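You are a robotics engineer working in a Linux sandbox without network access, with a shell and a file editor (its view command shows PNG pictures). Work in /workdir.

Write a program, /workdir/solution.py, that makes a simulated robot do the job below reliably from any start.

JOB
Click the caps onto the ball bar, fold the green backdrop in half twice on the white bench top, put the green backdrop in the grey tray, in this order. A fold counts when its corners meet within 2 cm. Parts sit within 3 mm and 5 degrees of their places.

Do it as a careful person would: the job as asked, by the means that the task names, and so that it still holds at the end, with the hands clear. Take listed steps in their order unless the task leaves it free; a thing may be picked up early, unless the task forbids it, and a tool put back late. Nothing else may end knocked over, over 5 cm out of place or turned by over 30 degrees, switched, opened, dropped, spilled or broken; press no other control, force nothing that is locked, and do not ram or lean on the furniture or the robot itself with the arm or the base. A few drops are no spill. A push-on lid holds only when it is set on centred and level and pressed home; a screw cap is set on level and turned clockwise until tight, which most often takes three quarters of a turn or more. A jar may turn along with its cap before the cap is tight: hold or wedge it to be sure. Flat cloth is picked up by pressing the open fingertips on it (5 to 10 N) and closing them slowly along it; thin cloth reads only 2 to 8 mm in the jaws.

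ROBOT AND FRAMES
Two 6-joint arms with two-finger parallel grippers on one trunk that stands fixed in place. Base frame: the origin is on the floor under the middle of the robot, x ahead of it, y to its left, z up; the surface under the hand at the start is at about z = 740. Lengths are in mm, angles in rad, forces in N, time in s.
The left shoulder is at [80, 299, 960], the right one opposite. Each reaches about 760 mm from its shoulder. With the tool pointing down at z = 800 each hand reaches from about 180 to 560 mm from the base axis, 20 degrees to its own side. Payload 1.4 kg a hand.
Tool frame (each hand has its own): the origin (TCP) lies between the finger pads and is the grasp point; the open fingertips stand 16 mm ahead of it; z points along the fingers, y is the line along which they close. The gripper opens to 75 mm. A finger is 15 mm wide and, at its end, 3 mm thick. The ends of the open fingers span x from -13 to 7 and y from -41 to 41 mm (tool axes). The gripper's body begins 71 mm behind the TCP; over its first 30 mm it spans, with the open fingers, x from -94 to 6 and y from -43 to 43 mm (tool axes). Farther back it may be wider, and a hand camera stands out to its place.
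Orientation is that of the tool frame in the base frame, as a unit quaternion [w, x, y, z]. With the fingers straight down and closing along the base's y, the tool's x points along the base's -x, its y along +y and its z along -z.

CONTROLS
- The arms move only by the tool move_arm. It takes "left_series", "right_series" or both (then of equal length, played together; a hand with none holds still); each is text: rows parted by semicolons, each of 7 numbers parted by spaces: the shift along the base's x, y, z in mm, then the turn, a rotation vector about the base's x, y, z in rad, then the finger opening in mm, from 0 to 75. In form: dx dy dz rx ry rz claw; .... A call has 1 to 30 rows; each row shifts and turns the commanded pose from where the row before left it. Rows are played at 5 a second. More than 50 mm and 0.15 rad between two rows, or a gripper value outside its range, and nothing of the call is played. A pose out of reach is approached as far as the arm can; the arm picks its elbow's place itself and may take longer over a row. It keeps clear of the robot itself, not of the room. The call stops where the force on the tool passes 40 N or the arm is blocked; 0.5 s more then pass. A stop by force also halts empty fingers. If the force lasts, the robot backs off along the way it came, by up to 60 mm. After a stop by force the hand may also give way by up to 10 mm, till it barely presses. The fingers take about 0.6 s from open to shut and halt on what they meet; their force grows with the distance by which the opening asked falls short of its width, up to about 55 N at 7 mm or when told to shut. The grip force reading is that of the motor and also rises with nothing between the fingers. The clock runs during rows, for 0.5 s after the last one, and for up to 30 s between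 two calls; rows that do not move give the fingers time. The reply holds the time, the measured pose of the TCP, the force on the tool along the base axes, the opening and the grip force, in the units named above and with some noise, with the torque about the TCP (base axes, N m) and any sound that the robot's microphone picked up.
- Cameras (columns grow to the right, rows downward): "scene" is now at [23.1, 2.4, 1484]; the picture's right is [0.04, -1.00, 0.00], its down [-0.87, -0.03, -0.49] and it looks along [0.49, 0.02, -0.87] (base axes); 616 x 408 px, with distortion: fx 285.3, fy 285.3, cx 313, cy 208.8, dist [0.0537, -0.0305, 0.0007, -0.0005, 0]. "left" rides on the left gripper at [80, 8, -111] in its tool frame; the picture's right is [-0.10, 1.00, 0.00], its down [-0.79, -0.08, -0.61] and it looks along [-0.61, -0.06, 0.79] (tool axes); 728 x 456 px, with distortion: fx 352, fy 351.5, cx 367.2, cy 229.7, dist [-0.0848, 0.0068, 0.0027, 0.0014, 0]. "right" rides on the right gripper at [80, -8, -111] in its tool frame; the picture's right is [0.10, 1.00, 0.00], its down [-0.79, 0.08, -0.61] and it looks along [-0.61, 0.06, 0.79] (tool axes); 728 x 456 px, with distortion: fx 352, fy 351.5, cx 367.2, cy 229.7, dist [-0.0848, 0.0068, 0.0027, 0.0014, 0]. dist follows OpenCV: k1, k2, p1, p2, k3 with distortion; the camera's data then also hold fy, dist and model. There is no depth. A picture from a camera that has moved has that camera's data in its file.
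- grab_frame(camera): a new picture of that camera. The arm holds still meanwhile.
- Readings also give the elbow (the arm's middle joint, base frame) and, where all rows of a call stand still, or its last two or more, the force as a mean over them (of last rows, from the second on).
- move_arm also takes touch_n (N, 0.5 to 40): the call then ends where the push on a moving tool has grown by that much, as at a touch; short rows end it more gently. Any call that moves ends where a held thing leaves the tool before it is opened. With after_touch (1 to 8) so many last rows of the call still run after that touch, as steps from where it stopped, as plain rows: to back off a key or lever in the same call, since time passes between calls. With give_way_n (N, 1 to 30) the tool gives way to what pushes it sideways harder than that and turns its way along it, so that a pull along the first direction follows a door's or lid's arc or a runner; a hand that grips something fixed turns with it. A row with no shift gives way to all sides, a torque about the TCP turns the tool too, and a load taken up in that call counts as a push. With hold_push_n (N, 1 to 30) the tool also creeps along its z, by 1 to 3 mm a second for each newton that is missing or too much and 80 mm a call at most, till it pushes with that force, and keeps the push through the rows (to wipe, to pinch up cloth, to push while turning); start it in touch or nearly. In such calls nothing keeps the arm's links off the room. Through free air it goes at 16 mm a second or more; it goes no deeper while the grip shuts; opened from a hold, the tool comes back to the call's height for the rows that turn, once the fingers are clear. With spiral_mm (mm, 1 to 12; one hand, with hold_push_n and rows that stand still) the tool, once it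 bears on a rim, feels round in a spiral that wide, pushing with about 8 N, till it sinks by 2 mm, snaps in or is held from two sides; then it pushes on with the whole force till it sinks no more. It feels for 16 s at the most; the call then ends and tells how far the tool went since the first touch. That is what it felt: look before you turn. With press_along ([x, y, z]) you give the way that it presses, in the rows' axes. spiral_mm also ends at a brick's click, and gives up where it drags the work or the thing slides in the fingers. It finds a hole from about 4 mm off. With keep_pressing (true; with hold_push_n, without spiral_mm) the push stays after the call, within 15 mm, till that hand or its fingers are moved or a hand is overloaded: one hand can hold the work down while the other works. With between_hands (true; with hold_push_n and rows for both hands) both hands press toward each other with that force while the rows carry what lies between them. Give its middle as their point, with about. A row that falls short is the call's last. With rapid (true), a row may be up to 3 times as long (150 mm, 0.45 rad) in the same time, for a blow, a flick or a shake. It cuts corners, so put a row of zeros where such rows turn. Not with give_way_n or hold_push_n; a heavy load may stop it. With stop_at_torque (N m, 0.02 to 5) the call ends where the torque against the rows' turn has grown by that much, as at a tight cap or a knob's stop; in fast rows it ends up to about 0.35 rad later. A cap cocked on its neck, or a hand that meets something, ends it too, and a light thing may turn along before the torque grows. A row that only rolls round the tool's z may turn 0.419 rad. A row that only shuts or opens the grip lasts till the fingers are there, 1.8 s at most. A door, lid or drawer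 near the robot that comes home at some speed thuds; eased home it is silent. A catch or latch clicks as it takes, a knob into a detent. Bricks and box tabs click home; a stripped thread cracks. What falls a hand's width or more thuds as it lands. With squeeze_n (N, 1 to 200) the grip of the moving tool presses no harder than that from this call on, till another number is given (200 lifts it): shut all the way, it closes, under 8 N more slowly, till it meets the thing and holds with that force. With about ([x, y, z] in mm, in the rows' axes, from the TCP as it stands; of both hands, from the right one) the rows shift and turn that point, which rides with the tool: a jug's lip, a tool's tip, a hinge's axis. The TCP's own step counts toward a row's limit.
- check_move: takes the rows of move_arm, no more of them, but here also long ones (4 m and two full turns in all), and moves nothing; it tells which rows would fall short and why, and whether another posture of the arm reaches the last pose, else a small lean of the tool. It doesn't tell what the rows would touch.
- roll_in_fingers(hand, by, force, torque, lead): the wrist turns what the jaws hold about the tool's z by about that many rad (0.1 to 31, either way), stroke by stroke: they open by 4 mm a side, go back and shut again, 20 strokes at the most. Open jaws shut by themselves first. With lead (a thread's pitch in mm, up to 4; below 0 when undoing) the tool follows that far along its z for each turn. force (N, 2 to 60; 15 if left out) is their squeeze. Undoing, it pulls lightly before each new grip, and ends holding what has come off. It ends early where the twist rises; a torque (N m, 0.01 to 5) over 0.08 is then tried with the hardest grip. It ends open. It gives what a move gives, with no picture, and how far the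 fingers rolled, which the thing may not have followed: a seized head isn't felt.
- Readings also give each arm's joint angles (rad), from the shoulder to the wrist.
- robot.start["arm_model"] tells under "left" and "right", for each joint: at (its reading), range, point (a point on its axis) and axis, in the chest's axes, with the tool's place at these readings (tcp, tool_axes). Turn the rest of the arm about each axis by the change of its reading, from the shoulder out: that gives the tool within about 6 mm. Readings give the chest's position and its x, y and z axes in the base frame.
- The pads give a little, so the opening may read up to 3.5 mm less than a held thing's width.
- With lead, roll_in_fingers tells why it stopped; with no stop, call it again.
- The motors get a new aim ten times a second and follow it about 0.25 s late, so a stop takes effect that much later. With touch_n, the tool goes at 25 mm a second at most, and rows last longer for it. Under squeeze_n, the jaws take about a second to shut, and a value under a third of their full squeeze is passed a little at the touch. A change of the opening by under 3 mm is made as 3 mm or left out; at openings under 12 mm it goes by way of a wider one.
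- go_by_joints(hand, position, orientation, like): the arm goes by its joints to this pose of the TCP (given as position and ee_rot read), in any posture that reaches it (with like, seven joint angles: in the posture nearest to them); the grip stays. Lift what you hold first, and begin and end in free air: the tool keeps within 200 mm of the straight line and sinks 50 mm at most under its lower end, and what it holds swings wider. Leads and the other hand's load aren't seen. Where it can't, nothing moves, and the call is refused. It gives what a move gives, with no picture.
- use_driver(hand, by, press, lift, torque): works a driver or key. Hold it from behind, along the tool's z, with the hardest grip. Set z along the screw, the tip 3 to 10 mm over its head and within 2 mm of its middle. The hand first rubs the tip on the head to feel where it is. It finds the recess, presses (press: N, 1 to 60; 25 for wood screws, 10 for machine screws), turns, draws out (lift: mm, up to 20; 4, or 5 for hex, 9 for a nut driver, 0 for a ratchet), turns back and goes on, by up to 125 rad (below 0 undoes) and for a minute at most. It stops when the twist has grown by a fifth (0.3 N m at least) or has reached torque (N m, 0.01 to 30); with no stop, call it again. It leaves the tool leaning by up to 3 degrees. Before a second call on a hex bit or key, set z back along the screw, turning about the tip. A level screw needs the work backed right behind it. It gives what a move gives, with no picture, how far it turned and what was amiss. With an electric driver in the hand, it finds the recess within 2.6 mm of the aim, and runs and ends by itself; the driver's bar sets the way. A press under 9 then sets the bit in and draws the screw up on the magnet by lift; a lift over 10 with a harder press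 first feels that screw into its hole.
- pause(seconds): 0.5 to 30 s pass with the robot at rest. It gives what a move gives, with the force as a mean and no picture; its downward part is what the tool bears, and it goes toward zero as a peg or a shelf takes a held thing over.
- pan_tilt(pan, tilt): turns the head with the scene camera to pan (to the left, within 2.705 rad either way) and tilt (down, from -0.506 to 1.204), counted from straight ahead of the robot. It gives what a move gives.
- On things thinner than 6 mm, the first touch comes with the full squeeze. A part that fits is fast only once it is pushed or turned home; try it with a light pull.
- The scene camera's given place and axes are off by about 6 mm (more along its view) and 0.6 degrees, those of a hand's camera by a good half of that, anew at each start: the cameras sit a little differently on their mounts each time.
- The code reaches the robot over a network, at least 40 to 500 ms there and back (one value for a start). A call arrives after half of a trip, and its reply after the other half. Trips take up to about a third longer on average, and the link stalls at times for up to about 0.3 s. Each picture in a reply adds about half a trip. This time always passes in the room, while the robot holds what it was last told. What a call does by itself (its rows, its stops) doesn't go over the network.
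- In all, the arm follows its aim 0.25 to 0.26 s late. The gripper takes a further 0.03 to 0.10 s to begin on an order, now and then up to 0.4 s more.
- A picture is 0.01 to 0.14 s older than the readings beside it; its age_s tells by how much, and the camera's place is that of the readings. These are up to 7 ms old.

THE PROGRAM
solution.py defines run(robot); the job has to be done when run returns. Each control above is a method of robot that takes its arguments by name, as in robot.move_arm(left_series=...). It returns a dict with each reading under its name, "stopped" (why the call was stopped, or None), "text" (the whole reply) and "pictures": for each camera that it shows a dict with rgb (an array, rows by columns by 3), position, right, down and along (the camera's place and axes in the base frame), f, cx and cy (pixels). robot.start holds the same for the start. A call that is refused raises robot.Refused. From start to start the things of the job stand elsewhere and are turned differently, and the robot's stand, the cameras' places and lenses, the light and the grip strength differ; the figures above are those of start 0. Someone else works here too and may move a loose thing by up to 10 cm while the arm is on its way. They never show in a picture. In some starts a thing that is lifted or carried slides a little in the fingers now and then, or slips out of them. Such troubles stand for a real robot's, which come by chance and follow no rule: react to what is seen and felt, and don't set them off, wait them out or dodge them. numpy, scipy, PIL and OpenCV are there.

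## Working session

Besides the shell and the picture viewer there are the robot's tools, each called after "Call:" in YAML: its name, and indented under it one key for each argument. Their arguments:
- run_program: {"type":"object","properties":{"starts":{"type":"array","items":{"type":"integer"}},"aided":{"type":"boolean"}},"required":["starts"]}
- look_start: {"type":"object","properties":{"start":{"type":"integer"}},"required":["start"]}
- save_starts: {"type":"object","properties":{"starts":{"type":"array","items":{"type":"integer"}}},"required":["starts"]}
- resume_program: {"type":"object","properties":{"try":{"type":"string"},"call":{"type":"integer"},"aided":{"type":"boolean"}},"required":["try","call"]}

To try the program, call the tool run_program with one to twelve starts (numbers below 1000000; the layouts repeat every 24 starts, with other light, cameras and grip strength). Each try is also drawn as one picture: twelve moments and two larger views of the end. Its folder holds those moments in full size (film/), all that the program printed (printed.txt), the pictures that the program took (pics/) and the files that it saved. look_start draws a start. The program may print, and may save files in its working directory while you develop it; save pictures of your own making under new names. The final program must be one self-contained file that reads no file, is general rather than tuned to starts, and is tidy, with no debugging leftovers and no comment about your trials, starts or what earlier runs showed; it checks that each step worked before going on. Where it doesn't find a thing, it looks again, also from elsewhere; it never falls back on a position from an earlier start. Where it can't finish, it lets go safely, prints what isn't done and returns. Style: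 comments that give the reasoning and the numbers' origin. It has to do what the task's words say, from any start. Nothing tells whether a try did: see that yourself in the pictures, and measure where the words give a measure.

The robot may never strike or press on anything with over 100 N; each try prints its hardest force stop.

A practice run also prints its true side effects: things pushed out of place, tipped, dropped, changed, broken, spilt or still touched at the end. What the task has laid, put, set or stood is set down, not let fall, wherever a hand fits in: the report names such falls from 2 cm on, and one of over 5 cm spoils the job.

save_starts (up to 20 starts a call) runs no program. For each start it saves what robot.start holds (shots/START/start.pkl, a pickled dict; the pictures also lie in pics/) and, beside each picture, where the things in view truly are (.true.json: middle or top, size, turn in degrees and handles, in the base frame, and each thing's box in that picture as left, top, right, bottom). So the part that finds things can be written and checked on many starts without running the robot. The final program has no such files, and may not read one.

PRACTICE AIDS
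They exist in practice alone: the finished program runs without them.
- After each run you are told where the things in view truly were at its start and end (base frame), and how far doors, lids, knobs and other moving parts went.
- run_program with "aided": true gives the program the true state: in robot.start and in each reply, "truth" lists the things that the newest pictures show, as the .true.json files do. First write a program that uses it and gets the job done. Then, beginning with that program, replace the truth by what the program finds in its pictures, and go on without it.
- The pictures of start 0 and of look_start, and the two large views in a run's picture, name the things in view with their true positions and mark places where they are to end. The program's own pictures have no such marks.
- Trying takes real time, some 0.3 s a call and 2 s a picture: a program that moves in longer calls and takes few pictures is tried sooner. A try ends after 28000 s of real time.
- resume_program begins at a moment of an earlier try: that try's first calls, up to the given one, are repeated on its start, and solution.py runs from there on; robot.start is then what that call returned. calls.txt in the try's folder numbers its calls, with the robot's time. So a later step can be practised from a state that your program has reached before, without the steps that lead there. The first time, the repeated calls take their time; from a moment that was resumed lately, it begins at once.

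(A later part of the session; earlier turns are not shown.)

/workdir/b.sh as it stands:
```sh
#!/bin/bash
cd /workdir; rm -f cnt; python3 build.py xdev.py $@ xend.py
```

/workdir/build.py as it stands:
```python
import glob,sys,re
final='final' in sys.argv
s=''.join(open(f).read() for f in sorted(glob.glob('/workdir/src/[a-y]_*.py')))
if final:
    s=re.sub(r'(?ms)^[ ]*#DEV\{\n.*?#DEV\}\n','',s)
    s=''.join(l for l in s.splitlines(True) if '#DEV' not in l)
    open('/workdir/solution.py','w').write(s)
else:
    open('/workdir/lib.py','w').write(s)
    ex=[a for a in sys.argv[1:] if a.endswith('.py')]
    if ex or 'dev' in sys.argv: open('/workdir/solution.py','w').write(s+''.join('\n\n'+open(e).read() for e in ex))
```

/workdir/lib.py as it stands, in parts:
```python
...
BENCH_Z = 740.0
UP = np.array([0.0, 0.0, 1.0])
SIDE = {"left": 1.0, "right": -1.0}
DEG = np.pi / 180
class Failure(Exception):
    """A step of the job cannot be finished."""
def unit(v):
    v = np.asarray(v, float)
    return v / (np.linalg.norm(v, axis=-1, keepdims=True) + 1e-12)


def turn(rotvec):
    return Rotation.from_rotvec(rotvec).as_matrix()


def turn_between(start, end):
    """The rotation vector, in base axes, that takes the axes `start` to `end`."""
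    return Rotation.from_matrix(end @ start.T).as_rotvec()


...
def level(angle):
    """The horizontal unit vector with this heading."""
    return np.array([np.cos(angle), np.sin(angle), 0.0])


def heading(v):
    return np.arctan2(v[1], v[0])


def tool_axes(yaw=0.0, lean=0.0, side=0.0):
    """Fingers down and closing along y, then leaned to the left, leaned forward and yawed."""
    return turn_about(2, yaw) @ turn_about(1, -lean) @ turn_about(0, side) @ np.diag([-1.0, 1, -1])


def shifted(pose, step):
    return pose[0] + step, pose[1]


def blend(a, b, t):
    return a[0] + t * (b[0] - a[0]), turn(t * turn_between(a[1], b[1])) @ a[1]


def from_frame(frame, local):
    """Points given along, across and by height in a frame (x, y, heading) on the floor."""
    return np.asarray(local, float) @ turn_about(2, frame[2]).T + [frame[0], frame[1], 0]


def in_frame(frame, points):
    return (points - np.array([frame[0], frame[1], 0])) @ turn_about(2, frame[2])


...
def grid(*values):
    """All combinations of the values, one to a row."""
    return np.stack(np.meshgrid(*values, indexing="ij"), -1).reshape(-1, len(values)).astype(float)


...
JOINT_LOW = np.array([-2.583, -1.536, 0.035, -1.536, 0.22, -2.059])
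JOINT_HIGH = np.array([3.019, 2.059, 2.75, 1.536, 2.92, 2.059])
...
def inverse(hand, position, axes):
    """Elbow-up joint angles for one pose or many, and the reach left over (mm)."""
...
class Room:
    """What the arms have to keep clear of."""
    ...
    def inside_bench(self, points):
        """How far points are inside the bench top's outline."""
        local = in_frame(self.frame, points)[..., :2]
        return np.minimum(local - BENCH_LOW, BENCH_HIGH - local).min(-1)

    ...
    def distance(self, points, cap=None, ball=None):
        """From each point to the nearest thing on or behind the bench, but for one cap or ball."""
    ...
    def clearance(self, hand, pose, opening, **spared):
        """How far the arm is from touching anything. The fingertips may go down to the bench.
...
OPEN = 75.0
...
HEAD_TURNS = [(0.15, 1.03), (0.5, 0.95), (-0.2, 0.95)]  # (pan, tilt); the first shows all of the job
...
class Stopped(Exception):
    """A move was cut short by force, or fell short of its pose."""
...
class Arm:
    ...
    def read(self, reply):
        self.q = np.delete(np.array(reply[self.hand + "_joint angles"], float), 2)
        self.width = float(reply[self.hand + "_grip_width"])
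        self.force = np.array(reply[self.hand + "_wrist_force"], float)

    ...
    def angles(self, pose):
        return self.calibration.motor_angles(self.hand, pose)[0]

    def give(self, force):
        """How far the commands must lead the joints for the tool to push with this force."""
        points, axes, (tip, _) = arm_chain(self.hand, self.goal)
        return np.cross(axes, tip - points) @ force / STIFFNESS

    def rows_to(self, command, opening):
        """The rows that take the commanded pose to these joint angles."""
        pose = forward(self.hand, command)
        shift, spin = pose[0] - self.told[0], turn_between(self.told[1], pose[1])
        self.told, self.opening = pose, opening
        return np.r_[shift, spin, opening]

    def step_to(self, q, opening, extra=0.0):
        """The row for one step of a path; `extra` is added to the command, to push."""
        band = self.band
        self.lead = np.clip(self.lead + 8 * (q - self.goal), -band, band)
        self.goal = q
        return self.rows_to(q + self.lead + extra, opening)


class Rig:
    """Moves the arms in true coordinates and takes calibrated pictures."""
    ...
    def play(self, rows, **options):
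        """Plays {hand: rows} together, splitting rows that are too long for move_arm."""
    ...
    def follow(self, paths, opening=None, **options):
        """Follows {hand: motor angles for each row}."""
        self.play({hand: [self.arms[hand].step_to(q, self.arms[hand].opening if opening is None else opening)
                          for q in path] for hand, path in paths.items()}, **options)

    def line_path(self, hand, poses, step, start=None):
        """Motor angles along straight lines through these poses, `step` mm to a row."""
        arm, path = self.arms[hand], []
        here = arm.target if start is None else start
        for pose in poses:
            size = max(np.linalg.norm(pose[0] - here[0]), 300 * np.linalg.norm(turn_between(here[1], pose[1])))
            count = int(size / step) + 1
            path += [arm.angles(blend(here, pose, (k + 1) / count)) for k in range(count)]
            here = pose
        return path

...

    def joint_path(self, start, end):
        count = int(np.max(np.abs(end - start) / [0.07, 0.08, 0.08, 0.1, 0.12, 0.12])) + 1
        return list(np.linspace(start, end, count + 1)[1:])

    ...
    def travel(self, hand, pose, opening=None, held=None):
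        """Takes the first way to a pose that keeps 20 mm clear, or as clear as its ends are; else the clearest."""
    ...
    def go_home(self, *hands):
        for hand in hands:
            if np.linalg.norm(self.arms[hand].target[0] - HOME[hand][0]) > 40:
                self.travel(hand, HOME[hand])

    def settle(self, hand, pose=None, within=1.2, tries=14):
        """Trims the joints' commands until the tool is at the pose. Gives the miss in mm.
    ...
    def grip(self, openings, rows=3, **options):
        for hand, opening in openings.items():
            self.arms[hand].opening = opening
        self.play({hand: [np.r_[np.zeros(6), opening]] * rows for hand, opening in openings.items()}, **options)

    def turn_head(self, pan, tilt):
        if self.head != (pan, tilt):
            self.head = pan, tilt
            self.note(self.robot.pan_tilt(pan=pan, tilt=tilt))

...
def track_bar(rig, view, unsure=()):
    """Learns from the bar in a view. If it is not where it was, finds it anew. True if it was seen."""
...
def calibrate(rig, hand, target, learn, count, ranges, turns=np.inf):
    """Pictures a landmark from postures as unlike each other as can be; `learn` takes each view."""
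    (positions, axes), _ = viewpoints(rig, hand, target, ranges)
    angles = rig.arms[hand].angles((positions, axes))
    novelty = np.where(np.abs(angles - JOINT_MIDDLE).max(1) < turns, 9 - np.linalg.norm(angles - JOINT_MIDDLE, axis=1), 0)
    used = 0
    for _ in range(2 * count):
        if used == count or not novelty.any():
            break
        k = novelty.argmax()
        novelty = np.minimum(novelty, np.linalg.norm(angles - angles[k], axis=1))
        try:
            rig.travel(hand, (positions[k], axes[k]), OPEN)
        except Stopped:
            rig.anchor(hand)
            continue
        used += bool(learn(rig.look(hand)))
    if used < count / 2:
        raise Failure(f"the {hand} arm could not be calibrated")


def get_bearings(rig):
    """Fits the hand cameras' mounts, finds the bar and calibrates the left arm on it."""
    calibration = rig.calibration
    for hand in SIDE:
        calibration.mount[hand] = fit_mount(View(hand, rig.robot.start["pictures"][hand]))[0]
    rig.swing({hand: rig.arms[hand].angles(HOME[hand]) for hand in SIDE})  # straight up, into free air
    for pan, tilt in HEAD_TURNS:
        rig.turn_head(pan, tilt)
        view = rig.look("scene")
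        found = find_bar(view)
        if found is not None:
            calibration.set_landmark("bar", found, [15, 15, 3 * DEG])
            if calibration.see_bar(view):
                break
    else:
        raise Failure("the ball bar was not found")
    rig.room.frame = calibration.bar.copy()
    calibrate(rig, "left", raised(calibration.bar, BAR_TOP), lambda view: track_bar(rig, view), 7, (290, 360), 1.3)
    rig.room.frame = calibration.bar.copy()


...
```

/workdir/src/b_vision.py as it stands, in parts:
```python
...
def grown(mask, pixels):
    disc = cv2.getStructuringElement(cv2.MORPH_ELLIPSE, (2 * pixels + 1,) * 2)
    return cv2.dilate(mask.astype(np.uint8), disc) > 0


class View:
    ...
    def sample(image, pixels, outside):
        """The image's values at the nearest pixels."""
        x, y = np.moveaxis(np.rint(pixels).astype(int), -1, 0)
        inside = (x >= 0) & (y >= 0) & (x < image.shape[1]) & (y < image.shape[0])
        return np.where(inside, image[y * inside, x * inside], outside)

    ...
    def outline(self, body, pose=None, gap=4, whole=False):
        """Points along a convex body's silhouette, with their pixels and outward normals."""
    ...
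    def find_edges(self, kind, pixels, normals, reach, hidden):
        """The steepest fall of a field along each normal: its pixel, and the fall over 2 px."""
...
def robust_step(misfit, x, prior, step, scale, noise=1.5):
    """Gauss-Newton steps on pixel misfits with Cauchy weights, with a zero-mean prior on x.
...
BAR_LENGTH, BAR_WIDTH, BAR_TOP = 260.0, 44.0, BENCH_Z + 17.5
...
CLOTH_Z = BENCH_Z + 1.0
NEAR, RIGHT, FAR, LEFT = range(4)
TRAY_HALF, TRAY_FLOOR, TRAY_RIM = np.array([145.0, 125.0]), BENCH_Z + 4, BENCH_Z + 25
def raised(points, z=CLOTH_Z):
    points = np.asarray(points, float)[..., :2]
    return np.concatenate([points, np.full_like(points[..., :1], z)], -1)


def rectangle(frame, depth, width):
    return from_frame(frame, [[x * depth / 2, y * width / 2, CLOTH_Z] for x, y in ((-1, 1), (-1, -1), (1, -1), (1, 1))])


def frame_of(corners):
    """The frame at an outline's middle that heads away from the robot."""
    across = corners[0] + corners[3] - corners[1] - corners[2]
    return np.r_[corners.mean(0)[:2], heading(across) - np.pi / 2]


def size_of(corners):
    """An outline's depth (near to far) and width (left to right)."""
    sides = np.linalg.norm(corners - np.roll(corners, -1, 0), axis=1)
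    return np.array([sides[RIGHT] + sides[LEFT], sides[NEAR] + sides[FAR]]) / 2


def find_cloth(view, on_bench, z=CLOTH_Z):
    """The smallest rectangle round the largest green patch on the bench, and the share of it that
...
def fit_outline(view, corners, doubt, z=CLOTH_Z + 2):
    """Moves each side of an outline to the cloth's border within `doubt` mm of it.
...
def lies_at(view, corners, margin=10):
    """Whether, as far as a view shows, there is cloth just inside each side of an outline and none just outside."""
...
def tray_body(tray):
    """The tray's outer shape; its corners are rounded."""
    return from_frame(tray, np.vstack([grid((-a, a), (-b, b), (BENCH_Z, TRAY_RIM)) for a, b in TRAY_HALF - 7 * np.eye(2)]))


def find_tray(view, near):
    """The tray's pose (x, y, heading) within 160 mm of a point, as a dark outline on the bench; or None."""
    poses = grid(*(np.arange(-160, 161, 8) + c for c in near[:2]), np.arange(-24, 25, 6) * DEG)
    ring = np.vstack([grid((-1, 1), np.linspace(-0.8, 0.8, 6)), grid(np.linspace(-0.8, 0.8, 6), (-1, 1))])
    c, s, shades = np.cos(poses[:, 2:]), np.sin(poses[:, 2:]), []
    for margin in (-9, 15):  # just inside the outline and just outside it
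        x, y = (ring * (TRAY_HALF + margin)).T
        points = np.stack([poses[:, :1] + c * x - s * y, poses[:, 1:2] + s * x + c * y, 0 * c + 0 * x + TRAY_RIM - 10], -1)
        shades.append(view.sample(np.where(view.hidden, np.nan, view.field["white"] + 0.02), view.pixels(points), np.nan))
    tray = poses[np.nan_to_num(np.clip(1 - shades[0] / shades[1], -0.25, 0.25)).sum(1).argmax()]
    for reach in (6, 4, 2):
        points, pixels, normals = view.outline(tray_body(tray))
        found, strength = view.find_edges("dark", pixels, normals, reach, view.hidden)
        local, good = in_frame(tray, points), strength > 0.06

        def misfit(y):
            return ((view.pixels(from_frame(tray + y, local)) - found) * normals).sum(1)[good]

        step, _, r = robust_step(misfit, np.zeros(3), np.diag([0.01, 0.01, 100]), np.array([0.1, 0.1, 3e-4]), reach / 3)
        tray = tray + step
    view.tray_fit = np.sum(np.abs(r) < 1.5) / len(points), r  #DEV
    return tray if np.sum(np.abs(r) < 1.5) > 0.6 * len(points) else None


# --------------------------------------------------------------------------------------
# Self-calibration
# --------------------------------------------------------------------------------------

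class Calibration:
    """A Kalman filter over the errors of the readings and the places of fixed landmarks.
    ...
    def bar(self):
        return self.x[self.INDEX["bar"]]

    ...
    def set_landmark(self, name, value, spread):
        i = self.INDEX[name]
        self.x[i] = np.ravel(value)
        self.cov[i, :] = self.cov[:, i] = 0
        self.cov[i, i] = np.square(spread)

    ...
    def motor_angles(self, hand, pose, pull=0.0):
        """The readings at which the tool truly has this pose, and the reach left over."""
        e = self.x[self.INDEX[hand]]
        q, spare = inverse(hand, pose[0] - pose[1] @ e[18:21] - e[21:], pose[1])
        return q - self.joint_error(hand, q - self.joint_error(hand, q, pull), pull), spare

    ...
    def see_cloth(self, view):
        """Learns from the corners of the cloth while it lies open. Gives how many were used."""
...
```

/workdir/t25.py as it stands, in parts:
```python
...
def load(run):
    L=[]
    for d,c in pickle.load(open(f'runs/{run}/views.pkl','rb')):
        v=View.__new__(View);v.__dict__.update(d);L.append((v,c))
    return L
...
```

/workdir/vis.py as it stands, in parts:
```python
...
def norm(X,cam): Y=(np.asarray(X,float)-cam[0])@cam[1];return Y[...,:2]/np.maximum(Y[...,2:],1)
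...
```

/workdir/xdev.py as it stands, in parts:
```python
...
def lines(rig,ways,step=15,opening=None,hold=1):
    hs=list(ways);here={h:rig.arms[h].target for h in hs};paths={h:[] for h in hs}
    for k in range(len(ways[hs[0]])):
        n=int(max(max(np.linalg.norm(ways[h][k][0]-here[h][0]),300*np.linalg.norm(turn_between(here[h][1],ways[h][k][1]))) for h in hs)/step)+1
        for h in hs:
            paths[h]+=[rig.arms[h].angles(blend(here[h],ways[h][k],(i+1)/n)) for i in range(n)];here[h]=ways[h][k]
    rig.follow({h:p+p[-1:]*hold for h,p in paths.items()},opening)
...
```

```bash
cd /workdir && python3 - <<'E'
s=open('src/c_motion.py').read()
a=s.index('    def line_path(');b=s.index('    def joint_path(')
s=s[:a]+'''    def lines(self, ways, step=20.0, opening=None, **options):
        """Takes the hands, in step, along straight lines through {hand: poses}, `step` mm to a row."""
        paths = {hand: [] for hand in ways}
        for legs in zip(*(zip([self.arms[hand].target, *poses], poses) for hand, poses in ways.items())):
            size = max(max(np.linalg.norm(b[0] - a[0]), 300 * np.linalg.norm(turn_between(a[1], b[1]))) for a, b in legs)
            count = int(size / step) + 1
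            for hand, (a, b) in zip(ways, legs):
                paths[hand] += [self.arms[hand].angles(blend(a, b, (k + 1) / count)) for k in range(count)]
        self.follow({hand: path + path[-1:] for hand, path in paths.items()}, opening, **options)

    def line(self, hand, *poses, **options):
        self.lines({hand: poses}, **options)

'''+s[b:]
s=s.replace('''    """Pictures a landmark from postures as unlike each other as can be; `learn` takes each view."""''','''    """Pictures a landmark from postures as unlike each other as can be; `learn` takes each view.
    True if at least half as many views as asked for were of use."""''')
s=s.replace('''    if used < count / 2:
        raise Failure(f"the {hand} arm could not be calibrated")
''','''    return used >= count / 2
''')
s=s.replace('''    calibrate(rig, "left", raised(calibration.bar, BAR_TOP), lambda view: track_bar(rig, view), 7, (290, 360), 1.3)
''','''    if not calibrate(rig, "left", raised(calibration.bar, BAR_TOP), lambda view: track_bar(rig, view), 7, (290, 360), 1.3):
        raise Failure("the left arm could not be calibrated")
''')
open('src/c_motion.py','w').write(s)

s=open('src/b_vision.py').read()
a=s.index('def find_tray(');b=s.index('# Self-calibration'); b=s.rfind('# ----',0,b)
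s=s[:a]+'''def find_tray(view, near):
    """The tray's pose (x, y, heading) within 160 mm of a point, as a dark outline on the bench; or None."""
    hidden = view.hidden | grown(view.green, 3)
    poses = grid(*(np.arange(-160, 161, 8) + c for c in near[:2]), np.arange(-24, 25, 6) * DEG)
    ring = np.vstack([grid((-1, 1), np.linspace(-0.85, 0.85, 7)), grid(np.linspace(-0.85, 0.85, 7), (-1, 1))])
    c, s, shades = np.cos(poses[:, 2:]), np.sin(poses[:, 2:]), []
    for margin in (-9, 15):  # just inside the outline and just outside it
        x, y = (ring * (TRAY_HALF + margin)).T
        points = np.stack([poses[:, :1] + c * x - s * y, poses[:, 1:2] + s * x + c * y, 0 * c * x + TRAY_RIM - 10], -1)
        shades.append(view.sample(np.where(hidden, np.nan, view.field["white"] + 0.02), view.pixels(points), np.nan))
    tray = poses[np.nan_to_num(np.clip(1 - shades[0] / shades[1], -0.25, 0.25)).sum(1).argmax()]
    pixel_size = np.linalg.norm(raised(tray) - view.pose[0]) / view.focal[0]
    for reach in np.array([16, 10, 6]) / pixel_size:
        points, pixels, normals = view.outline(tray_body(tray))
        found, strength = view.find_edges("dark", pixels, normals, reach, hidden)
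        local, good = in_frame(tray, points), strength > 0.06

        def misfit(y):
            return ((view.pixels(from_frame(tray + y, local)) - found) * normals).sum(1)[good]

        step, _, r = robust_step(misfit, np.zeros(3), np.diag([0.01, 0.01, 100]), np.array([0.1, 0.1, 3e-4]), reach / 3)
        tray = tray + step
    fitting, shown = np.sum(np.abs(r) < 4.5 / pixel_size), np.sum(~view.sample(hidden, pixels, True))
    view.tray_fit = fitting, shown, len(points)  #DEV
    return tray if fitting > max(0.65 * shown, 40) else None


'''+s[b:]
open('src/b_vision.py','w').write(s)
E
cat > src/e_cloth.py <<'E'


# --------------------------------------------------------------------------------------
# Handling cloth. It is limp, slides easily on the bench but not on itself, and keeps a
# crease wherever it has been pinched; so no pinch is made at a corner that has to lie flat.
# --------------------------------------------------------------------------------------

DEPTH, WIDTH = 308.0, 388.0  # of the open cloth, pulled flat
ONE_LAYER, TWO_LAYERS = 0.8, 2.4  # the jaws read 1.4 to 2 mm on one pinched layer, 3 or more on two
EASY = 10.0  # an ease that is as good as any more
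FOLD_HAND = "right"  # makes the second fold, and is the only one that reaches the tray


def on_tips(points, axes, opening=8.0):
    """The pose that has the middle of the fingertips over a point, and their lowest corner at its height."""
    lowest = (grid((-7, 7), (-opening / 2, opening / 2), [16]) @ axes[2]).min()
    return points - np.r_[16 * axes[:2, 2], lowest], axes


def rate_poses(rig, hand, options, opening):
    """For each option, a list of poses, the ease of the hardest of them. A stretched arm
    cannot press evenly, so the last 15 mm of its reach do not count."""
    poses = tuple(np.array([pose[i] for option in options for pose in option]) for i in (0, 1))
    ease = rig.room.ease(hand, shifted(poses, 6 * UP), opening)
    spare = rig.calibration.motor_angles(hand, poses)[1]
    return np.minimum(np.minimum(ease, spare - 15), EASY).reshape(len(options), -1).min(1)


def easiest(rig, hand, options, opening):
    """The first of the options that is about as easy as any."""
    return options[(rate_poses(rig, hand, options, opening) - 0.1 * np.arange(len(options))).argmax()]


def room_round(room, corners):
    """How far an outline on the bench stays from other things."""
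    border = np.linspace(corners, np.roll(corners, -1, 0), 12).reshape(-1, 3)
    return room.distance(raised(border, BENCH_Z + 10)).min()


def press(rig, poses, opening, force, hover=11):
    """Sets the fingertips down at {hand: pose} and leans on them. Gives the poses at the heights reached."""
    rig.lines({hand: [shifted(pose, (hover + z) * UP) for z in (7, 3, 0)] for hand, pose in poses.items()}, 15, opening)
    for hand, pose in poses.items():
        rig.settle(hand, shifted(pose, hover * UP), tries=3)
    rows = {}
    for hand, pose in poses.items():
        arm = rig.arms[hand]
        rows[hand] = [arm.step_to(arm.angles(shifted(pose, share * hover * UP)), opening) for share in (0.65, 0.3, 0)]
        rows[hand] += [arm.step_to(arm.goal, opening, arm.give(-share * force * UP)) for share in (0.5, 1, 1)]
    rig.play(rows)
    for h, p in poses.items(): P("  press", h, rig.arms[h].pose[0] - p[0], turn_between(p[1], rig.arms[h].pose[1]) / DEG, rig.arms[h].force[2])  #DEV
    return {hand: shifted(pose, (rig.arms[hand].pose[0][2] - pose[0][2]) * UP) for hand, pose in poses.items()}


def lift_off(rig, hands, opening=None):
    """Lets go of the cloth, if an opening is given, and lifts the hands from it."""
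    if opening is not None:
        rig.grip({hand: opening for hand in hands}, rows=1)
    rig.lines({hand: [shifted(rig.arms[hand].target, z * UP) for z in (15, 70)] for hand in hands}, 15)


def shut_slowly(rig, hands, opening):
    """Shuts pressed-down fingers 8 mm at a time, so that the cloth between them rises in a ridge."""
    commands = {hand: inverse(hand, *rig.arms[hand].told)[0] for hand in hands}
    for width in [*np.arange(opening - 8, 14, -8), 0]:
        try:
            rig.grip({hand: width for hand in hands}, rows=1)
        except Stopped:  # the ridge giving way feels to the robot as if a held thing had left it
            rig.play({hand: [rig.arms[hand].rows_to(commands[hand], width)] for hand in hands})


def hook_pose(edge, inward, lean, bite, gap, thickness):
    """The pose with one fingertip `bite` mm in on the cloth, and the other on the bench `gap` mm
    off its edge. It is tilted by the cloth's thickness, and a degree more for the outer finger to scrape."""
    tilt = turn((thickness / (bite + gap) + 1 * DEG) * np.cross(inward, UP))
    axes = tilt @ tool_axes(heading(inward) - np.pi / 2, lean)
    return on_tips(edge + (bite - gap) / 2 * inward - UP, axes, bite + gap)


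def hook(rig, pose, inward, opening):
    """Takes all layers at an edge: the inner finger pins them while the outer one scoops them up."""
    arm = rig.arms[FOLD_HAND]
    pose = press(rig, {FOLD_HAND: pose}, opening, 9)[FOLD_HAND]
    widths = [*np.arange(opening - 4, 11, -4), 0, 0]
    for _ in range(3):
        push = arm.give(-9 * UP + inward)
        try:  # the hand follows the shutting fingers, a row ahead as it lags
            rig.play({FOLD_HAND: [arm.step_to(arm.angles(shifted(pose, inward * (opening - max(width - 4, 4)) / 2)), width, push)
                                  for width in widths]})
            break
        except Stopped:
            widths = [0, 0]
    return shifted(pose, inward * (opening - 4) / 2)


def holds_cloth(rig, hands, least=ONE_LAYER):
    return all(rig.arms[hand].width > least for hand in hands)


def carry(rig, ways, step):
    """Takes the held cloth along {hand: poses}; raises Stopped if it has left a hand."""
    rig.lines(ways, step)
    if not holds_cloth(rig, ways):
        raise Stopped("the cloth has slipped out")


# --------------------------------------------------------------------------------------
# The first fold. Both hands pinch the middles of the two sides and lift; the halves then
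# hang together with their corners met, and are laid down trailing away from the robot.
# --------------------------------------------------------------------------------------

PINCH_OPENING, PINCH_INSET = 40.0, 14.0
PINCH_TILTS = np.array([0, 6, 12]) * DEG  # fingers tilted inward reach farther
# The fingertips' way, as (distance beyond the fold's final line, height, forward lean): up till
# the cloth hangs free beyond its final end, then down a ramp that draws the end into its place.
DRAPE = [(169, 154, 20), (199, 174, 22), (189, 154, 22), (114, 109, 22), (40, 28, 25), (15, 8, 35)]


def side_pinch(hand, corners, tilt):
    yaw = frame_of(corners)[2]
    spot = from_frame([*corners[0 if hand == "left" else 1][:2], yaw], [DEPTH / 2 + 2, -SIDE[hand] * PINCH_INSET, CLOTH_Z])
    return on_tips(spot, tool_axes(yaw - SIDE[hand] * np.pi / 2, tilt), PINCH_OPENING)


def drape_poses(hand, fold, span, tilt, way=DRAPE):
    """`fold` is the frame at the middle of the fold's final line."""
    return [on_tips(from_frame(fold, [x, SIDE[hand] * span / 2, CLOTH_Z + z]),
                    tool_axes(fold[2] - SIDE[hand] * np.pi / 2, tilt, SIDE[hand] * lean * DEG), 0) for x, z, lean in way]


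def draw_spots(corners):
    """Where each hand presses to draw the open cloth nearer."""
    frame = frame_of(corners)
    return {hand: from_frame(frame, [22 - size_of(corners)[0] / 2, 140 * s, CLOTH_Z]) for hand, s in SIDE.items()}


def plan_pinch(rig, corners):
    """Where the open cloth should lie to be pinched (None if it can stay), and each hand's tilt."""
    room, frame = rig.room, frame_of(corners)
    moves = [(pull, pull * slant, share) for pull in np.arange(25, 151, 12.5) for slant in (-0.3, 0, 0.3) for share in (0, 0.5, 1)]
    places = [from_frame(frame + [-pull, aside, -share * np.clip(frame[2], -pull / 300, pull / 300)], in_frame(frame, corners))
              for pull, aside, share in moves]
    least = min(room_round(room, corners), 15)
    places = [corners] + [place for place in places if room_round(room, place) >= least
                          and room.inside_bench(np.array(list(draw_spots(place).values()))).min() > 12]
    ratings = {hand: rate_poses(rig, hand, [[side_pinch(hand, place, tilt)] for place in places for tilt in PINCH_TILTS],
                                PINCH_OPENING).reshape(len(places), -1) - 10 * PINCH_TILTS for hand in SIDE}
    effort = np.array([np.linalg.norm(place - corners, axis=1).max() for place in places])
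    best = (np.min([r.max(1) for r in ratings.values()], 0) - 0.01 * effort - 2.5 * (effort > 0)).argmax()
    P("  pinch plan", frame / [1, 1, DEG], frame_of(places[best]) / [1, 1, DEG], *[r[i] for i in {0, best} for r in ratings.values()])  #DEV
    return places[best] if best else None, {hand: PINCH_TILTS[ratings[hand][best].argmax()] for hand in SIDE}


def draw_near(rig, corners, place):
    """Slides the open cloth to a place under two shut hands; pulled by its near edge, it stays flat."""
    ways = {}
    for hand, s in SIDE.items():
        ways[hand] = easiest(rig, hand, [[on_tips(draw_spots(c)[hand], tool_axes(frame_of(c)[2] - s * yaw * DEG, lean * DEG))
                                          for c in (corners, place)] for lean in (0, 15) for yaw in (45, 90, 0)], 0)
        rig.travel(hand, shifted(ways[hand][0], 60 * UP), 0)
    if not all(lies_at(rig.look(hand), corners) for hand in SIDE):
        return
    pressed = press(rig, {hand: way[0] for hand, way in ways.items()}, 0, 6)
    rows = {hand: [] for hand in SIDE}
    for share in [*np.linspace(0, 1, int(np.abs(place - corners).max() / 5) + 2), 1]:
        for hand, arm in rig.arms.items():
            pose = shifted(blend(*ways[hand], share), pressed[hand][0] - ways[hand][0][0])
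            rows[hand].append(arm.step_to(arm.angles(pose), 0, arm.give(-6 * UP)))
    rig.play(rows)
    lift_off(rig, SIDE)


def plan_strip(rig, corners, span, tilts):
    """The frame at the middle of the first fold's line that suits both folds best."""
    room, middle = rig.room, frame_of(corners)
    folds = grid(np.arange(270, 440, 12), middle[1] + np.arange(-90, 91, 15), np.arange(-16, 9, 4) * DEG)
    strips = [rectangle([*from_frame(fold, [DEPTH / 4, 0, 0])[:2], fold[2]], DEPTH / 2, WIDTH) for fold in folds]
    free = np.array([min(room_round(room, strip) - 15, room.inside_bench(strip).min()) for strip in strips])
    some = np.argsort(-np.minimum(free, 18) + 0.01 * np.abs(folds[:, 0] - 330))[:300]
    ratings = [rate_poses(rig, hand, [drape_poses(hand, folds[k], span, tilts[hand], DRAPE[1::4]) for k in some], 0) for hand in SIDE]
    ratings.append(rate_poses(rig, FOLD_HAND, [second_fold_poses(strips[k]) for k in some], 20))
    ratings.append(np.minimum(free[some] / 1.8, EASY))
    cost = 0.01 * np.abs(folds[some, 1] - middle[1]) + 0.005 * np.abs(folds[some, 0] - 330) + 2 * np.abs(folds[some, 2])
    best = (np.min(ratings, 0) + 0.2 * np.sum(ratings, 0) - cost).argmax()
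    P("  strip plan", folds[some[best]] / [1, 1, DEG], np.array(ratings)[:, best], len(some))  #DEV
    return folds[some[best]]


def fold_once(rig, corners):
    calibration = rig.calibration
    place, tilts = plan_pinch(rig, corners)
    if place is not None:
        return draw_near(rig, corners, place)
    for hand in SIDE:
        rig.travel(hand, shifted(side_pinch(hand, corners, tilts[hand]), 70 * UP), PINCH_OPENING)
    views = [rig.look(hand) for hand in SIDE]
    seen = [calibration.see_cloth(view) for view in views]
    corners = raised(calibration.cloth)
    P("  hover", seen, [getattr(v, "cloth_fit", 0) for v in views], [lies_at(v, corners) for v in views], off(rig, corners))  #DEV
    if not (any(seen) and all(lies_at(view, corners) for view in views)):
        return  # it has been moved
    poses = {hand: side_pinch(hand, corners, tilts[hand]) for hand in SIDE}
    press(rig, poses, PINCH_OPENING, 11, hover=9)
    if not all(lies_at(rig.look(hand), corners) for hand in SIDE):
        return lift_off(rig, SIDE)
    shut_slowly(rig, SIDE, PINCH_OPENING)
    tips = [arm.pose[0] + 16 * arm.pose[1][:, 2] for arm in rig.arms.values()]
    span = np.linalg.norm(tips[0] - tips[1]) - 2
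    st(rig, "  pinched")  #DEV
    if not holds_cloth(rig, SIDE):
        return lift_off(rig, SIDE, PINCH_OPENING)
    carry(rig, {hand: [shifted(rig.arms[hand].target, 30 * UP)] for hand in SIDE}, 15)
    fold = plan_strip(rig, corners, span, tilts)
    ways = {hand: drape_poses(hand, fold, span, tilts[hand]) for hand in SIDE}
    carry(rig, {hand: way[:2] for hand, way in ways.items()}, 20)
    rig.note(rig.robot.pause(seconds=1))  # for the swinging to die down
    st(rig, "  hang")  #DEV
    for part, step in ((slice(2, 4), 10), (slice(4, 5), 20), (slice(5, 6), 10)):
        carry(rig, {hand: way[part] for hand, way in ways.items()}, step)
    rig.grip({hand: 30 for hand in SIDE}, rows=1)
    rig.lines({hand: [shifted(way[-1], z * UP - 25 * level(fold[2])) for z in (25, 90)] for hand, way in ways.items()})


# --------------------------------------------------------------------------------------
# The second fold. One hand takes the strip's right end and lays it onto the left end.
# --------------------------------------------------------------------------------------

END_BITE, END_GAP = 43.0, 8.0
END_INSET = 68.0  # from the far edge; nearer to the corners, the crease would bend them up
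END_LEAN = -12 * DEG  # leaning back, the broad part of the fingers clamps the ridge
SLIDE = 130.0  # by how much the strip follows the hand as its end is lifted
# The fold forms where the hanging end meets the bench when it swings over, and does not roll
# on after that. This height of the fingertips then puts the fold in the strip's middle.
TURN_HEIGHT = 170.0
# The fingertips' way from there, as (distance past their final place, height, lean, lean to the left).
LAY = [(-125, TURN_HEIGHT - 25, 5, 0), (-30, 45, 10, 10), (5, 14, 10, 10)]


def far_frame(corners, k):
    """The frame at a far corner of an outline, with the far side along its y."""
    return np.r_[corners[k][:2], heading(corners[3] - corners[2]) - np.pi / 2]


def end_hook(corners):
    frame = far_frame(corners, 2)
    edge = corners[2] + END_INSET * unit(corners[1] - corners[2])
    return hook_pose(edge, level(frame[2] + np.pi / 2), END_LEAN, END_BITE, END_GAP, 1.7)


def lay_poses(end):
    """`end` is the far_frame at the strip's left end."""
    return [on_tips(from_frame(end, [-END_INSET, y - END_BITE, CLOTH_Z + z]), tool_axes(end[2], lean * DEG, side * DEG))
            for y, z, lean, side in LAY]


def second_fold_poses(strip):
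    """The hardest poses of the second fold, for planning."""
    return [end_hook(strip), lay_poses(far_frame(strip - SLIDE * unit(strip[3] - strip[2]), 3))[-1]]


def look_at_sides(rig, corners, doubt, sides):
    """The outline as the folding hand's camera sees it, or else the scene camera; None unless these sides show."""
    for camera in (FOLD_HAND, "scene"):
        view = rig.look(camera)
        found, seen = fit_outline(view, corners, doubt)
        P("  sides", camera, seen, (found - corners)[:, :2].ravel(), off(rig, found))  #DEV
        if sides <= seen:
            return found
    return None


def fold_again(rig, corners):
    arm, opening = rig.arms[FOLD_HAND], END_BITE + END_GAP
    rig.travel(FOLD_HAND, shifted(end_hook(corners), 80 * UP), opening)
    corners = look_at_sides(rig, corners, 20, {RIGHT, FAR})
    if corners is None:
        return
    yaw = far_frame(corners, 2)[2]
    left = level(yaw + np.pi / 2)
    pose = hook(rig, end_hook(corners), left, opening)
    rig.line(FOLD_HAND, shifted(pose, 30 * UP))
    st(rig, "  hooked", ["right"])  #DEV
    if not holds_cloth(rig, [FOLD_HAND], TWO_LAYERS):
        rig.line(FOLD_HAND, shifted(pose, 8 * UP))
        return lift_off(rig, [FOLD_HAND], opening)
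    tips = raised(pose[0] + 16 * pose[1][:, 2])
    carry(rig, {FOLD_HAND: [on_tips(tips + z * UP, tool_axes(yaw, lean * DEG)) for z, lean in ((120, 5), (220, 13))]}, 25)
    carry(rig, {FOLD_HAND: [on_tips(tips + TURN_HEIGHT * UP, tool_axes(yaw, 5 * DEG))]}, 20)
    flat = corners - SLIDE * left  # only the strip's left end still lies flat
    flat[1:3] = flat[[0, 3]] - 150 * left
    flat = look_at_sides(rig, flat, 45, {LEFT, FAR})
    if flat is None:
        raise Stopped("the strip's other end is not to be seen")
    end = far_frame(flat, 3)
    x, y, _ = in_frame(end, tips)
    P("  turn", x + END_INSET, y, (end[2] - yaw) / DEG)  #DEV
    way = lay_poses(end)
    carry(rig, {FOLD_HAND: [on_tips(from_frame(end, [-END_INSET, y, CLOTH_Z + TURN_HEIGHT]), tool_axes(end[2], 5 * DEG)), *way]}, 12)
    rig.grip({FOLD_HAND: 24}, rows=1)
    left = level(end[2] + np.pi / 2)
    rig.line(FOLD_HAND, *(shifted(way[-1], z * UP + y * left) for y, z in ((8, 10), (30, 25), (40, 90))), step=8)
    meet(rig, "  laid")  #DEV
    flat[1:3] = flat[[0, 3]] - WIDTH / 2 * left
    smooth_end(rig, flat)


def smooth_end(rig, corners):
    """Strokes the packet's open end flat: one finger pins it, and the other sweeps toward the corners."""
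    arm = rig.arms[FOLD_HAND]

    def poses(lean):
        end = far_frame(corners, 3)
        left = level(end[2] + np.pi / 2)
        axes = turn(3 * DEG * np.cross(left, UP)) @ tool_axes(end[2], lean)  # the sweeping finger rides a little higher
        pin = on_tips(from_frame(end, [-25, -78, CLOTH_Z + 5]), axes)
        return [shifted(pin, axes[:, 1] * width / 2) for width in (4, OPEN)]

    leans = np.arange(0, 42, 3) * DEG
    lean = leans[(rate_poses(rig, FOLD_HAND, [poses(lean) for lean in leans], OPEN) - leans).argmax()]
    rig.line(FOLD_HAND, shifted(poses(lean)[0], 80 * UP), opening=0)
    corners = look_at_sides(rig, corners, 30, {LEFT, FAR})
    if corners is None:
        return
    shut, spread = poses(lean)
    sink = press(rig, {FOLD_HAND: shut}, 0, 5)[FOLD_HAND][0] - shut[0]
    push = arm.give(-5 * UP)
    rig.play({FOLD_HAND: [arm.step_to(arm.angles(shifted(blend(shut, spread, (width - 4) / (OPEN - 4)), sink)), width, push)
                          for width in (*np.arange(12, OPEN, 5), OPEN - 1)]})
    lift_off(rig, [FOLD_HAND])
    meet(rig, "  swept")  #DEV


# --------------------------------------------------------------------------------------
# Into the tray. The packet is drawn over the rim by its second fold, about half lifted:
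# hanging free it would fall open, and drawn flat it would take the light tray along.
# --------------------------------------------------------------------------------------

FOLD_BITE, FOLD_GAP, FOLD_LEAN = 34.0, 12.0, 5 * DEG
STOW = [(162, 90), (92, 110), (12, 100), (-48, 40), (-90, 10)]  # the fingertips' y in the tray's frame, and height


def track_tray(rig, view):
    """Notes where a view shows the tray. True if it does."""
    room = rig.room
    # Until it has been seen, the tray is sought at the other end of the work place from the bar.
    found = find_tray(view, from_frame(room.frame, [30, -630, 0]) if room.tray is None else room.tray)
    P("  tray", view.camera, found is not None and found / [1, 1, DEG], view.tray_fit)  #DEV
    room.tray = room.tray if found is None else found
    return found is not None


def in_tray(room, corners):
    return (np.abs(in_frame(room.tray, corners)[:, :2]) < TRAY_HALF).all()


def fold_hook(room, corners):
    middle = (corners[1] + corners[2]) / 2
    floor = TRAY_FLOOR - BENCH_Z if in_tray(room, middle[None]) else 0
    return hook_pose(middle + floor * UP, level(frame_of(corners)[2] + np.pi / 2), FOLD_LEAN, FOLD_BITE, FOLD_GAP, 3.5)


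def stow(rig, corners):
    room, opening = rig.room, FOLD_BITE + FOLD_GAP
    rig.travel(FOLD_HAND, shifted(fold_hook(room, corners), 80 * UP), opening)
    corners = look_at_sides(rig, corners, 20, {RIGHT})
    if corners is None:
        return
    yaw = frame_of(corners)[2]
    pose = hook(rig, fold_hook(room, corners), level(yaw + np.pi / 2), opening)
    rig.line(FOLD_HAND, shifted(pose, 12 * UP))
    st(rig, "  hooked", ["right"])  #DEV
    if not holds_cloth(rig, [FOLD_HAND], TWO_LAYERS):
        return lift_off(rig, [FOLD_HAND], opening)
    x, y, _ = in_frame(room.tray, pose[0])
    if y > TRAY_HALF[1]:
        carry(rig, {FOLD_HAND: [shifted(pose, 80 * UP - min(40, y - TRAY_HALF[1]) * level(yaw + np.pi / 2))]}, 15)
        track_tray(rig, rig.look(FOLD_HAND))
        x, y, _ = in_frame(room.tray, rig.arms[FOLD_HAND].target[0])

    def way(lane, lean):  # the packet trails into the lane that it is drawn along
        return [on_tips(from_frame(room.tray, [lane + (x - lane) * np.clip((along - 92) / max(y - 92, 1), 0, 1), along, CLOTH_Z + z]),
                        tool_axes(room.tray[2], lean * DEG)) for along, z in STOW if along < y or z == 10]

    lanes = sorted((-30, -15, 0, 15, 30), key=lambda lane: abs(lane - x / 2))
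    poses = easiest(rig, FOLD_HAND, [way(lane, lean) for lean in (5, 15, 25, 35) for lane in lanes], 26)
    P("  stow", x, y, in_frame(room.tray, poses[-1][0]), poses[-1][1][:, 2], rate_poses(rig, FOLD_HAND, [poses], 26))  #DEV
    carry(rig, {FOLD_HAND: poses}, 15)
    lift_off(rig, [FOLD_HAND], 26)
    meet(rig, "  stowed")  #DEV


# --------------------------------------------------------------------------------------
# The cloth's part of the job
# --------------------------------------------------------------------------------------

def survey_cloth(rig):
    """Finds the tray and the cloth with the scene camera: the view, the cloth's outline and how well it is filled."""
    rig.go_home(*SIDE)
    for pan, tilt in HEAD_TURNS:
        rig.turn_head(pan, tilt)
        view = rig.look("scene")
        track_bar(rig, view)
        found = find_cloth(view, rig.room.inside_bench)
        if (track_tray(rig, view) or rig.room.tray is not None) and found is not None:
            return view, fit_outline(view, found[0], 12)[0], found[1]
    raise Failure("the backdrop or the tray was not found")


def count_folds(corners, fill):
    """How often the cloth is folded in half, going by its outline; None if it has some other shape."""
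    for folds, size in enumerate([(DEPTH, WIDTH), (DEPTH / 2, WIDTH), (DEPTH / 2, WIDTH / 2)]):
        if fill > 0.8 and np.abs(size_of(corners) - size).max() < 35:
            return folds
    return None


def calibrate_on_cloth(rig):
    """Calibrates the right arm, and ties it to the left one, on the open cloth's corners."""
    for hand, count in (("left", 3), ("right", 7)):
        target = from_frame(frame_of(raised(rig.calibration.cloth)), [-30, 90 * SIDE[hand], CLOTH_Z])
        done = calibrate(rig, hand, target, lambda view: seecloth(rig, view), count, (270, 340), 1.6)
        rig.go_home(hand)
        if not done:
            return False
    return True


def fold_and_stow(rig):
    calibrated = False
    for _ in range(14):
        try:
            view, corners, fill = survey_cloth(rig)
            folds = count_folds(corners, fill)
            P("survey", rig.reply["time"], folds, frame_of(corners) / [1, 1, DEG], size_of(corners), round(fill, 2)); meet(rig, "  true")  #DEV
            dump(rig, f"state{_}.pkl", calibrated=calibrated)  #DEV
            if folds == 0:
                rig.calibration.set_landmark("cloth", corners[:, :2], 6.0)
                rig.calibration.see_cloth(view)
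                calibrated = calibrated or calibrate_on_cloth(rig)
                if calibrated:
                    fold_once(rig, raised(rig.calibration.cloth))
            elif folds == 1:
                fold_again(rig, corners)
            elif folds == 2 and in_tray(rig.room, corners):
                return
            elif folds == 2:
                stow(rig, corners)
            else:
                raise Failure("the backdrop is rumpled")
        except Stopped as stop:
            P("STOPPED", stop)  #DEV
            raise Failure(str(stop))
    raise Failure("the backdrop would not fold")
E
cat > xdev2.py <<'E'
#DEV helpers appended to experiments
import pickle,sys,time
np.set_printoptions(precision=1,suppress=True,linewidth=190)
_f=None
def P(*a):
    global _f
    if _f is None:_f=open('log.txt','w')
    print(*a,file=_f,flush=True)
def T(rig,name): return [t for t in (getattr(rig,'truth',None) or []) if t['name']==name]
def dump(rig,name='state.pkl',**more):
    pickle.dump((rig.calibration.__dict__,{h:{k:v for k,v in a.__dict__.items() if k!='calibration'} for h,a in rig.arms.items()},more),open(name,'wb'));pickle.dump({k:v for k,v in rig.room.__dict__.items() if k!='calibration'},open(name+'.room','wb'))
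def restore(robot,path):
    rig=Rig(robot);d=pickle.load(open(path,'rb'));rig.calibration.__dict__.update(d[0])
    for h in SIDE:rig.arms[h].__dict__.update(d[1][h])
    rig.room.__dict__.update(pickle.load(open(path+'.room','rb')))
    rig.note(robot.start);rig.more=d[2];return rig
def cloth(rig):
    c=T(rig,'green backdrop');return np.array(c[0]['own_corners']) if c else None
def st(rig,tag,hands=SIDE):
    P(tag,'t',rig.reply['time'],*[f"{h[0]} e{(rig.arms[h].pose[0]-rig.arms[h].target[0]).round()} w{rig.arms[h].width}" for h in hands])
def off(rig,corners):
    C=cloth(rig)
    if C is None:return ''
    d=corners[:,None,:2]-C[:,:2];k=np.linalg.norm(d,axis=2).argmin(1);return [d[i,k[i]].round().astype(int).tolist() if np.linalg.norm(d[i,k[i]])<40 else '' for i in range(4)]
def meet(rig,tag):
    C=cloth(rig)
    if C is None:return
    D=np.linalg.norm(C[:,None]-C,axis=-1);top=T(rig,'green backdrop')[0]['top_z']
    if D.max()<120:P(tag,C[0].astype(int).tolist(),[(C[k]-C[0]).astype(int).tolist() for k in(1,2,3)],'MAX',int(D.max()),'top',top)
    elif D[0,3]<120:P(tag,C[:2,:2].astype(int).tolist(),(C[3]-C[0]).astype(int).tolist(),(C[2]-C[1]).astype(int).tolist(),'top',top)
    else:P(tag,C[:,:2].astype(int).tolist(),'top',top)
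def seecloth(rig,view):
    k=rig.calibration.see_cloth(view);rig.seen=getattr(rig,'seen',[])+[(view.camera[0],k,round(float(getattr(view,'cloth_fit',(0,0))[1])))];return k
def capst(rig,tag):pass
_note=Rig.note
KNOWN=('stops so far','time','left_','right_','chest','head pan','truth')
def note(self,reply):
    _note(self,reply);self.truth=reply.get('truth') or getattr(self,'truth',None)
    extra=[l[:160] for l in reply['text'].splitlines() if not l.startswith(KNOWN) and 'joints allow' not in l]
    if extra and extra!=['taken']:P('  REPLY',reply['time'],extra)
    return reply
Rig.note=note
_look=Rig.look
def look(self,camera):
    v=_look(self,camera);self.truth=v.truth or getattr(self,'truth',None);self.views=[];return v
Rig.look=look
def variant(L):
    import os
    n=int(open('/workdir/cnt').read()) if os.path.exists('/workdir/cnt') else 0
    open('/workdir/cnt','w').write(str(n+1));P('VARIANT',n,L[n%len(L)]);return L[n%len(L)]
E
sed -i 's/xdev.py/xdev2.py/' b.sh; python3 build.py
cat > t44.py <<'E'
from lib import *
import lib,json,glob,time
np.set_printoptions(precision=0,suppress=True,linewidth=190)
out=[];lib.P=lambda *a:out.extend(a)
class R:pass
for s in range(24):
    th={}
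    for f in glob.glob(f'shots/{s}/pics/*.true.json'):
        for t in json.load(open(f))['things']:th.setdefault(t['name'],t)
    C=raised(np.array(th['green backdrop']['own_corners']));b=np.r_[th['ball bar']['centre'][:2],0.]
    rig=R();rig.calibration=Calibration();rig.calibration.set_landmark('bar',b,1);rig.room=Room(rig.calibration);rig.room.frame=b;rig.room.capped={0,1,2,3}
    t=th.get('grey tray');rig.room.tray=np.r_[t['centre'][:2],(t['yaw']+90)*DEG] if t else b+[20,-635,0]
    out.clear();t=time.time();place,tilts=plan_pinch(rig,C);t1=time.time()-t
    plan_strip(rig,C if place is None else place,350,tilts)
    print(s,b[:2],*[o for o in out if not isinstance(o,str)],np.array(list(tilts.values()))/DEG,round(t1,1),round(time.time()-t,1))
E
python3 t44.py | sed -E 's/\. / /g;s/\.\]/]/g;s/ +/ /g;s/\[ /[/g'
```

```text
0 [383 290] [440 44 3] [440 44 3] [10 9 8] [10 9 8] [342 29 0] [10 10 10 10] 300 [0 0] 0.1 0.8
1 [433 290] [479 13 8] [479 13 8] [10 9 8] [10 9 8] [330 13 0] [10 10 10 10] 300 [0 0] 0.1 0.8
2 [483 340] [492 82 9] [492 82 9] [10 9 8] [1 9 8] [354 66 -4] [7 10 8 10] 300 [0 6] 0.0 0.7
3 [433 390] [440 134 3] [440 134 3] [10 9 8] [10 9 8] [330 119 -8] [-6 4 -7 2] 300 [0 0] 0.0 0.6
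4 [483 290] [551 36 5] [514 36 5] [10 9 8] [-24 -18 -13] [10 9 8] [10 9 8] [354 36 0] [10 10 10 10] 300 [0 0] 0.1 0.7
5 [383 290] [439 30 13] [439 30 13] [10 9 8] [10 9 8] [342 30 0] [10 10 10 10] 300 [0 0] 0.1 0.7
6 [383 290] [433 22 8] [433 22 8] [10 9 8] [10 9 8] [342 22 4] [10 10 10 10] 300 [0 0] 0.1 0.7
7 [483 290] [534 26 3] [534 26 3] [10 9 8] [0 7 8] [342 26 0] [10 10 10 10] 300 [0 12] 0.1 0.8
8 [533 190] [544 -52 5] [544 -52 5] [-4 7 8] [8 9 8] [378 -66 0] [10 10 10 10] 300 [12 6] 0.0 0.7
9 [433 340] [524 84 9] [474 84 9] [10 9 8] [-29 -23 -17] [10 9 8] [10 9 8] [354 54 0] [8 10 10 8] 300 [0 0] 0.1 0.8
10 [383 290] [444 20 5] [444 20 5] [10 9 8] [10 9 8] [342 20 0] [10 10 10 10] 300 [0 0] 0.1 0.8
11 [533 240] [582 -10 8] [520 -10 8] [-19 -9 1] [-45 -43 -42] [10 9 8] [10 9 8] [378 -10 0] [10 10 10 10] 300 [0 0] 0.1 0.8
12 [433 340] [441 64 4] [441 64 4] [10 9 8] [10 9 8] [354 64 -4] [8 10 9 8] 300 [0 0] 0.0 0.7
13 [483 290] [499 42 3] [499 42 3] [10 9 8] [10 9 8] [342 27 0] [10 10 10 10] 300 [0 0] 0.1 0.7
14 [483 340] [552 62 9] [490 63 9] [10 9 8] [-45 -40 -36] [10 9 8] [10 9 8] [354 63 -8] [10 10 10 10] 300 [0 0] 0.1 0.7
15 [483 290] [533 34 4] [508 34 4] [10 9 8] [-5 1 7] [10 9 8] [10 9 8] [354 34 0] [10 10 10 10] 300 [0 0] 0.1 0.8
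16 [483 340] [504 84 3] [504 84 3] [10 9 8] [1 9 8] [354 54 0] [8 10 10 8] 300 [0 6] 0.1 0.7
17 [383 340] [439 60 6] [439 60 6] [10 9 8] [10 9 8] [354 90 -16] [10 10 8 8] 300 [0 0] 0.1 0.7
18 [483 390] [544 104 6] [481 104 3] [10 9 8] [-49 -40 -32] [10 9 8] [10 9 8] [342 104 -8] [0 10 -4 -2] 300 [0 0] 0.1 0.7
19 [433 290] [486 22 14] [486 22 14] [10 9 8] [10 9 8] [342 22 0] [10 10 10 10] 300 [0 0] 0.1 0.8
20 [433 290] [529 22 8] [504 22 8] [10 9 8] [-5 -1 3] [10 9 8] [10 9 8] [342 22 0] [10 10 10 10] 300 [0 0] 0.1 0.8
21 [483 340] [548 82 -0] [498 82 -0] [10 9 8] [-30 -19 -9] [10 9 8] [10 9 8] [354 66 -4] [7 10 8 10] 300 [0 0] 0.1 0.8
22 [483 290] [540 38 3] [515 38 3] [10 9 8] [-11 -4 3] [10 9 8] [10 9 8] [354 38 0] [10 10 10 10] 300 [0 0] 0.1 0.8
23 [483 290] [485 36 8] [485 36 8] [10 9 8] [10 9 8] [354 36 0] [10 10 10 10] 300 [0 0] 0.0 0.7
```

```bash
cd /workdir && cat > t45.py <<'E'
from lib import *
np.set_printoptions(precision=0,suppress=True,linewidth=190)
class R:pass
b=np.array([433,390,0.]);rig=R();rig.calibration=Calibration();rig.calibration.set_landmark('bar',b,1);rig.room=Room(rig.calibration);rig.room.frame=b;rig.room.capped={0,1,2,3}
for fold in([330,119,-8*DEG],[354,119,-8*DEG],[378,119,-8*DEG],[354,119,0],[354,100,0]):
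  for h in SIDE:
    o=[]
    for p in drape_poses(h,np.array(fold),350,0)[1::4]:
        p=shifted(p,6*UP);q,sp=rig.calibration.motor_angles(h,p);m=100*np.minimum(q-JOINT_LOW,JOINT_HIGH-q)
        o+=[round(sp),m.argmin(),round(m.min()),round(rig.room.clearance(h,(p[0][None],p[1][None]),0)[0]),'|']
    print(fold[:2],round(fold[2]/DEG),h,*o)
E
python3 t45.py
```

```text
[330, 119] -8 left 92 5 51 150 | 374 2 -6 23 |
[330, 119] -8 right 44 3 48 190 | 210 2 65 4 |
[354, 119] -8 left 70 5 50 153 | 350 2 4 23 |
[354, 119] -8 right 27 3 41 190 | 200 2 70 23 |
[378, 119] -8 left 49 5 50 160 | 327 2 13 23 |
[378, 119] -8 right 9 3 29 190 | 189 2 75 23 |
[354, 119] 0 left 88 5 60 133 | 366 2 -3 23 |
[354, 119] 0 right 6 3 28 190 | 210 2 65 23 |
[354, 100] 0 left 85 5 64 144 | 360 2 0 23 |
[354, 100] 0 right 16 3 38 190 | 226 2 58 23 |
```

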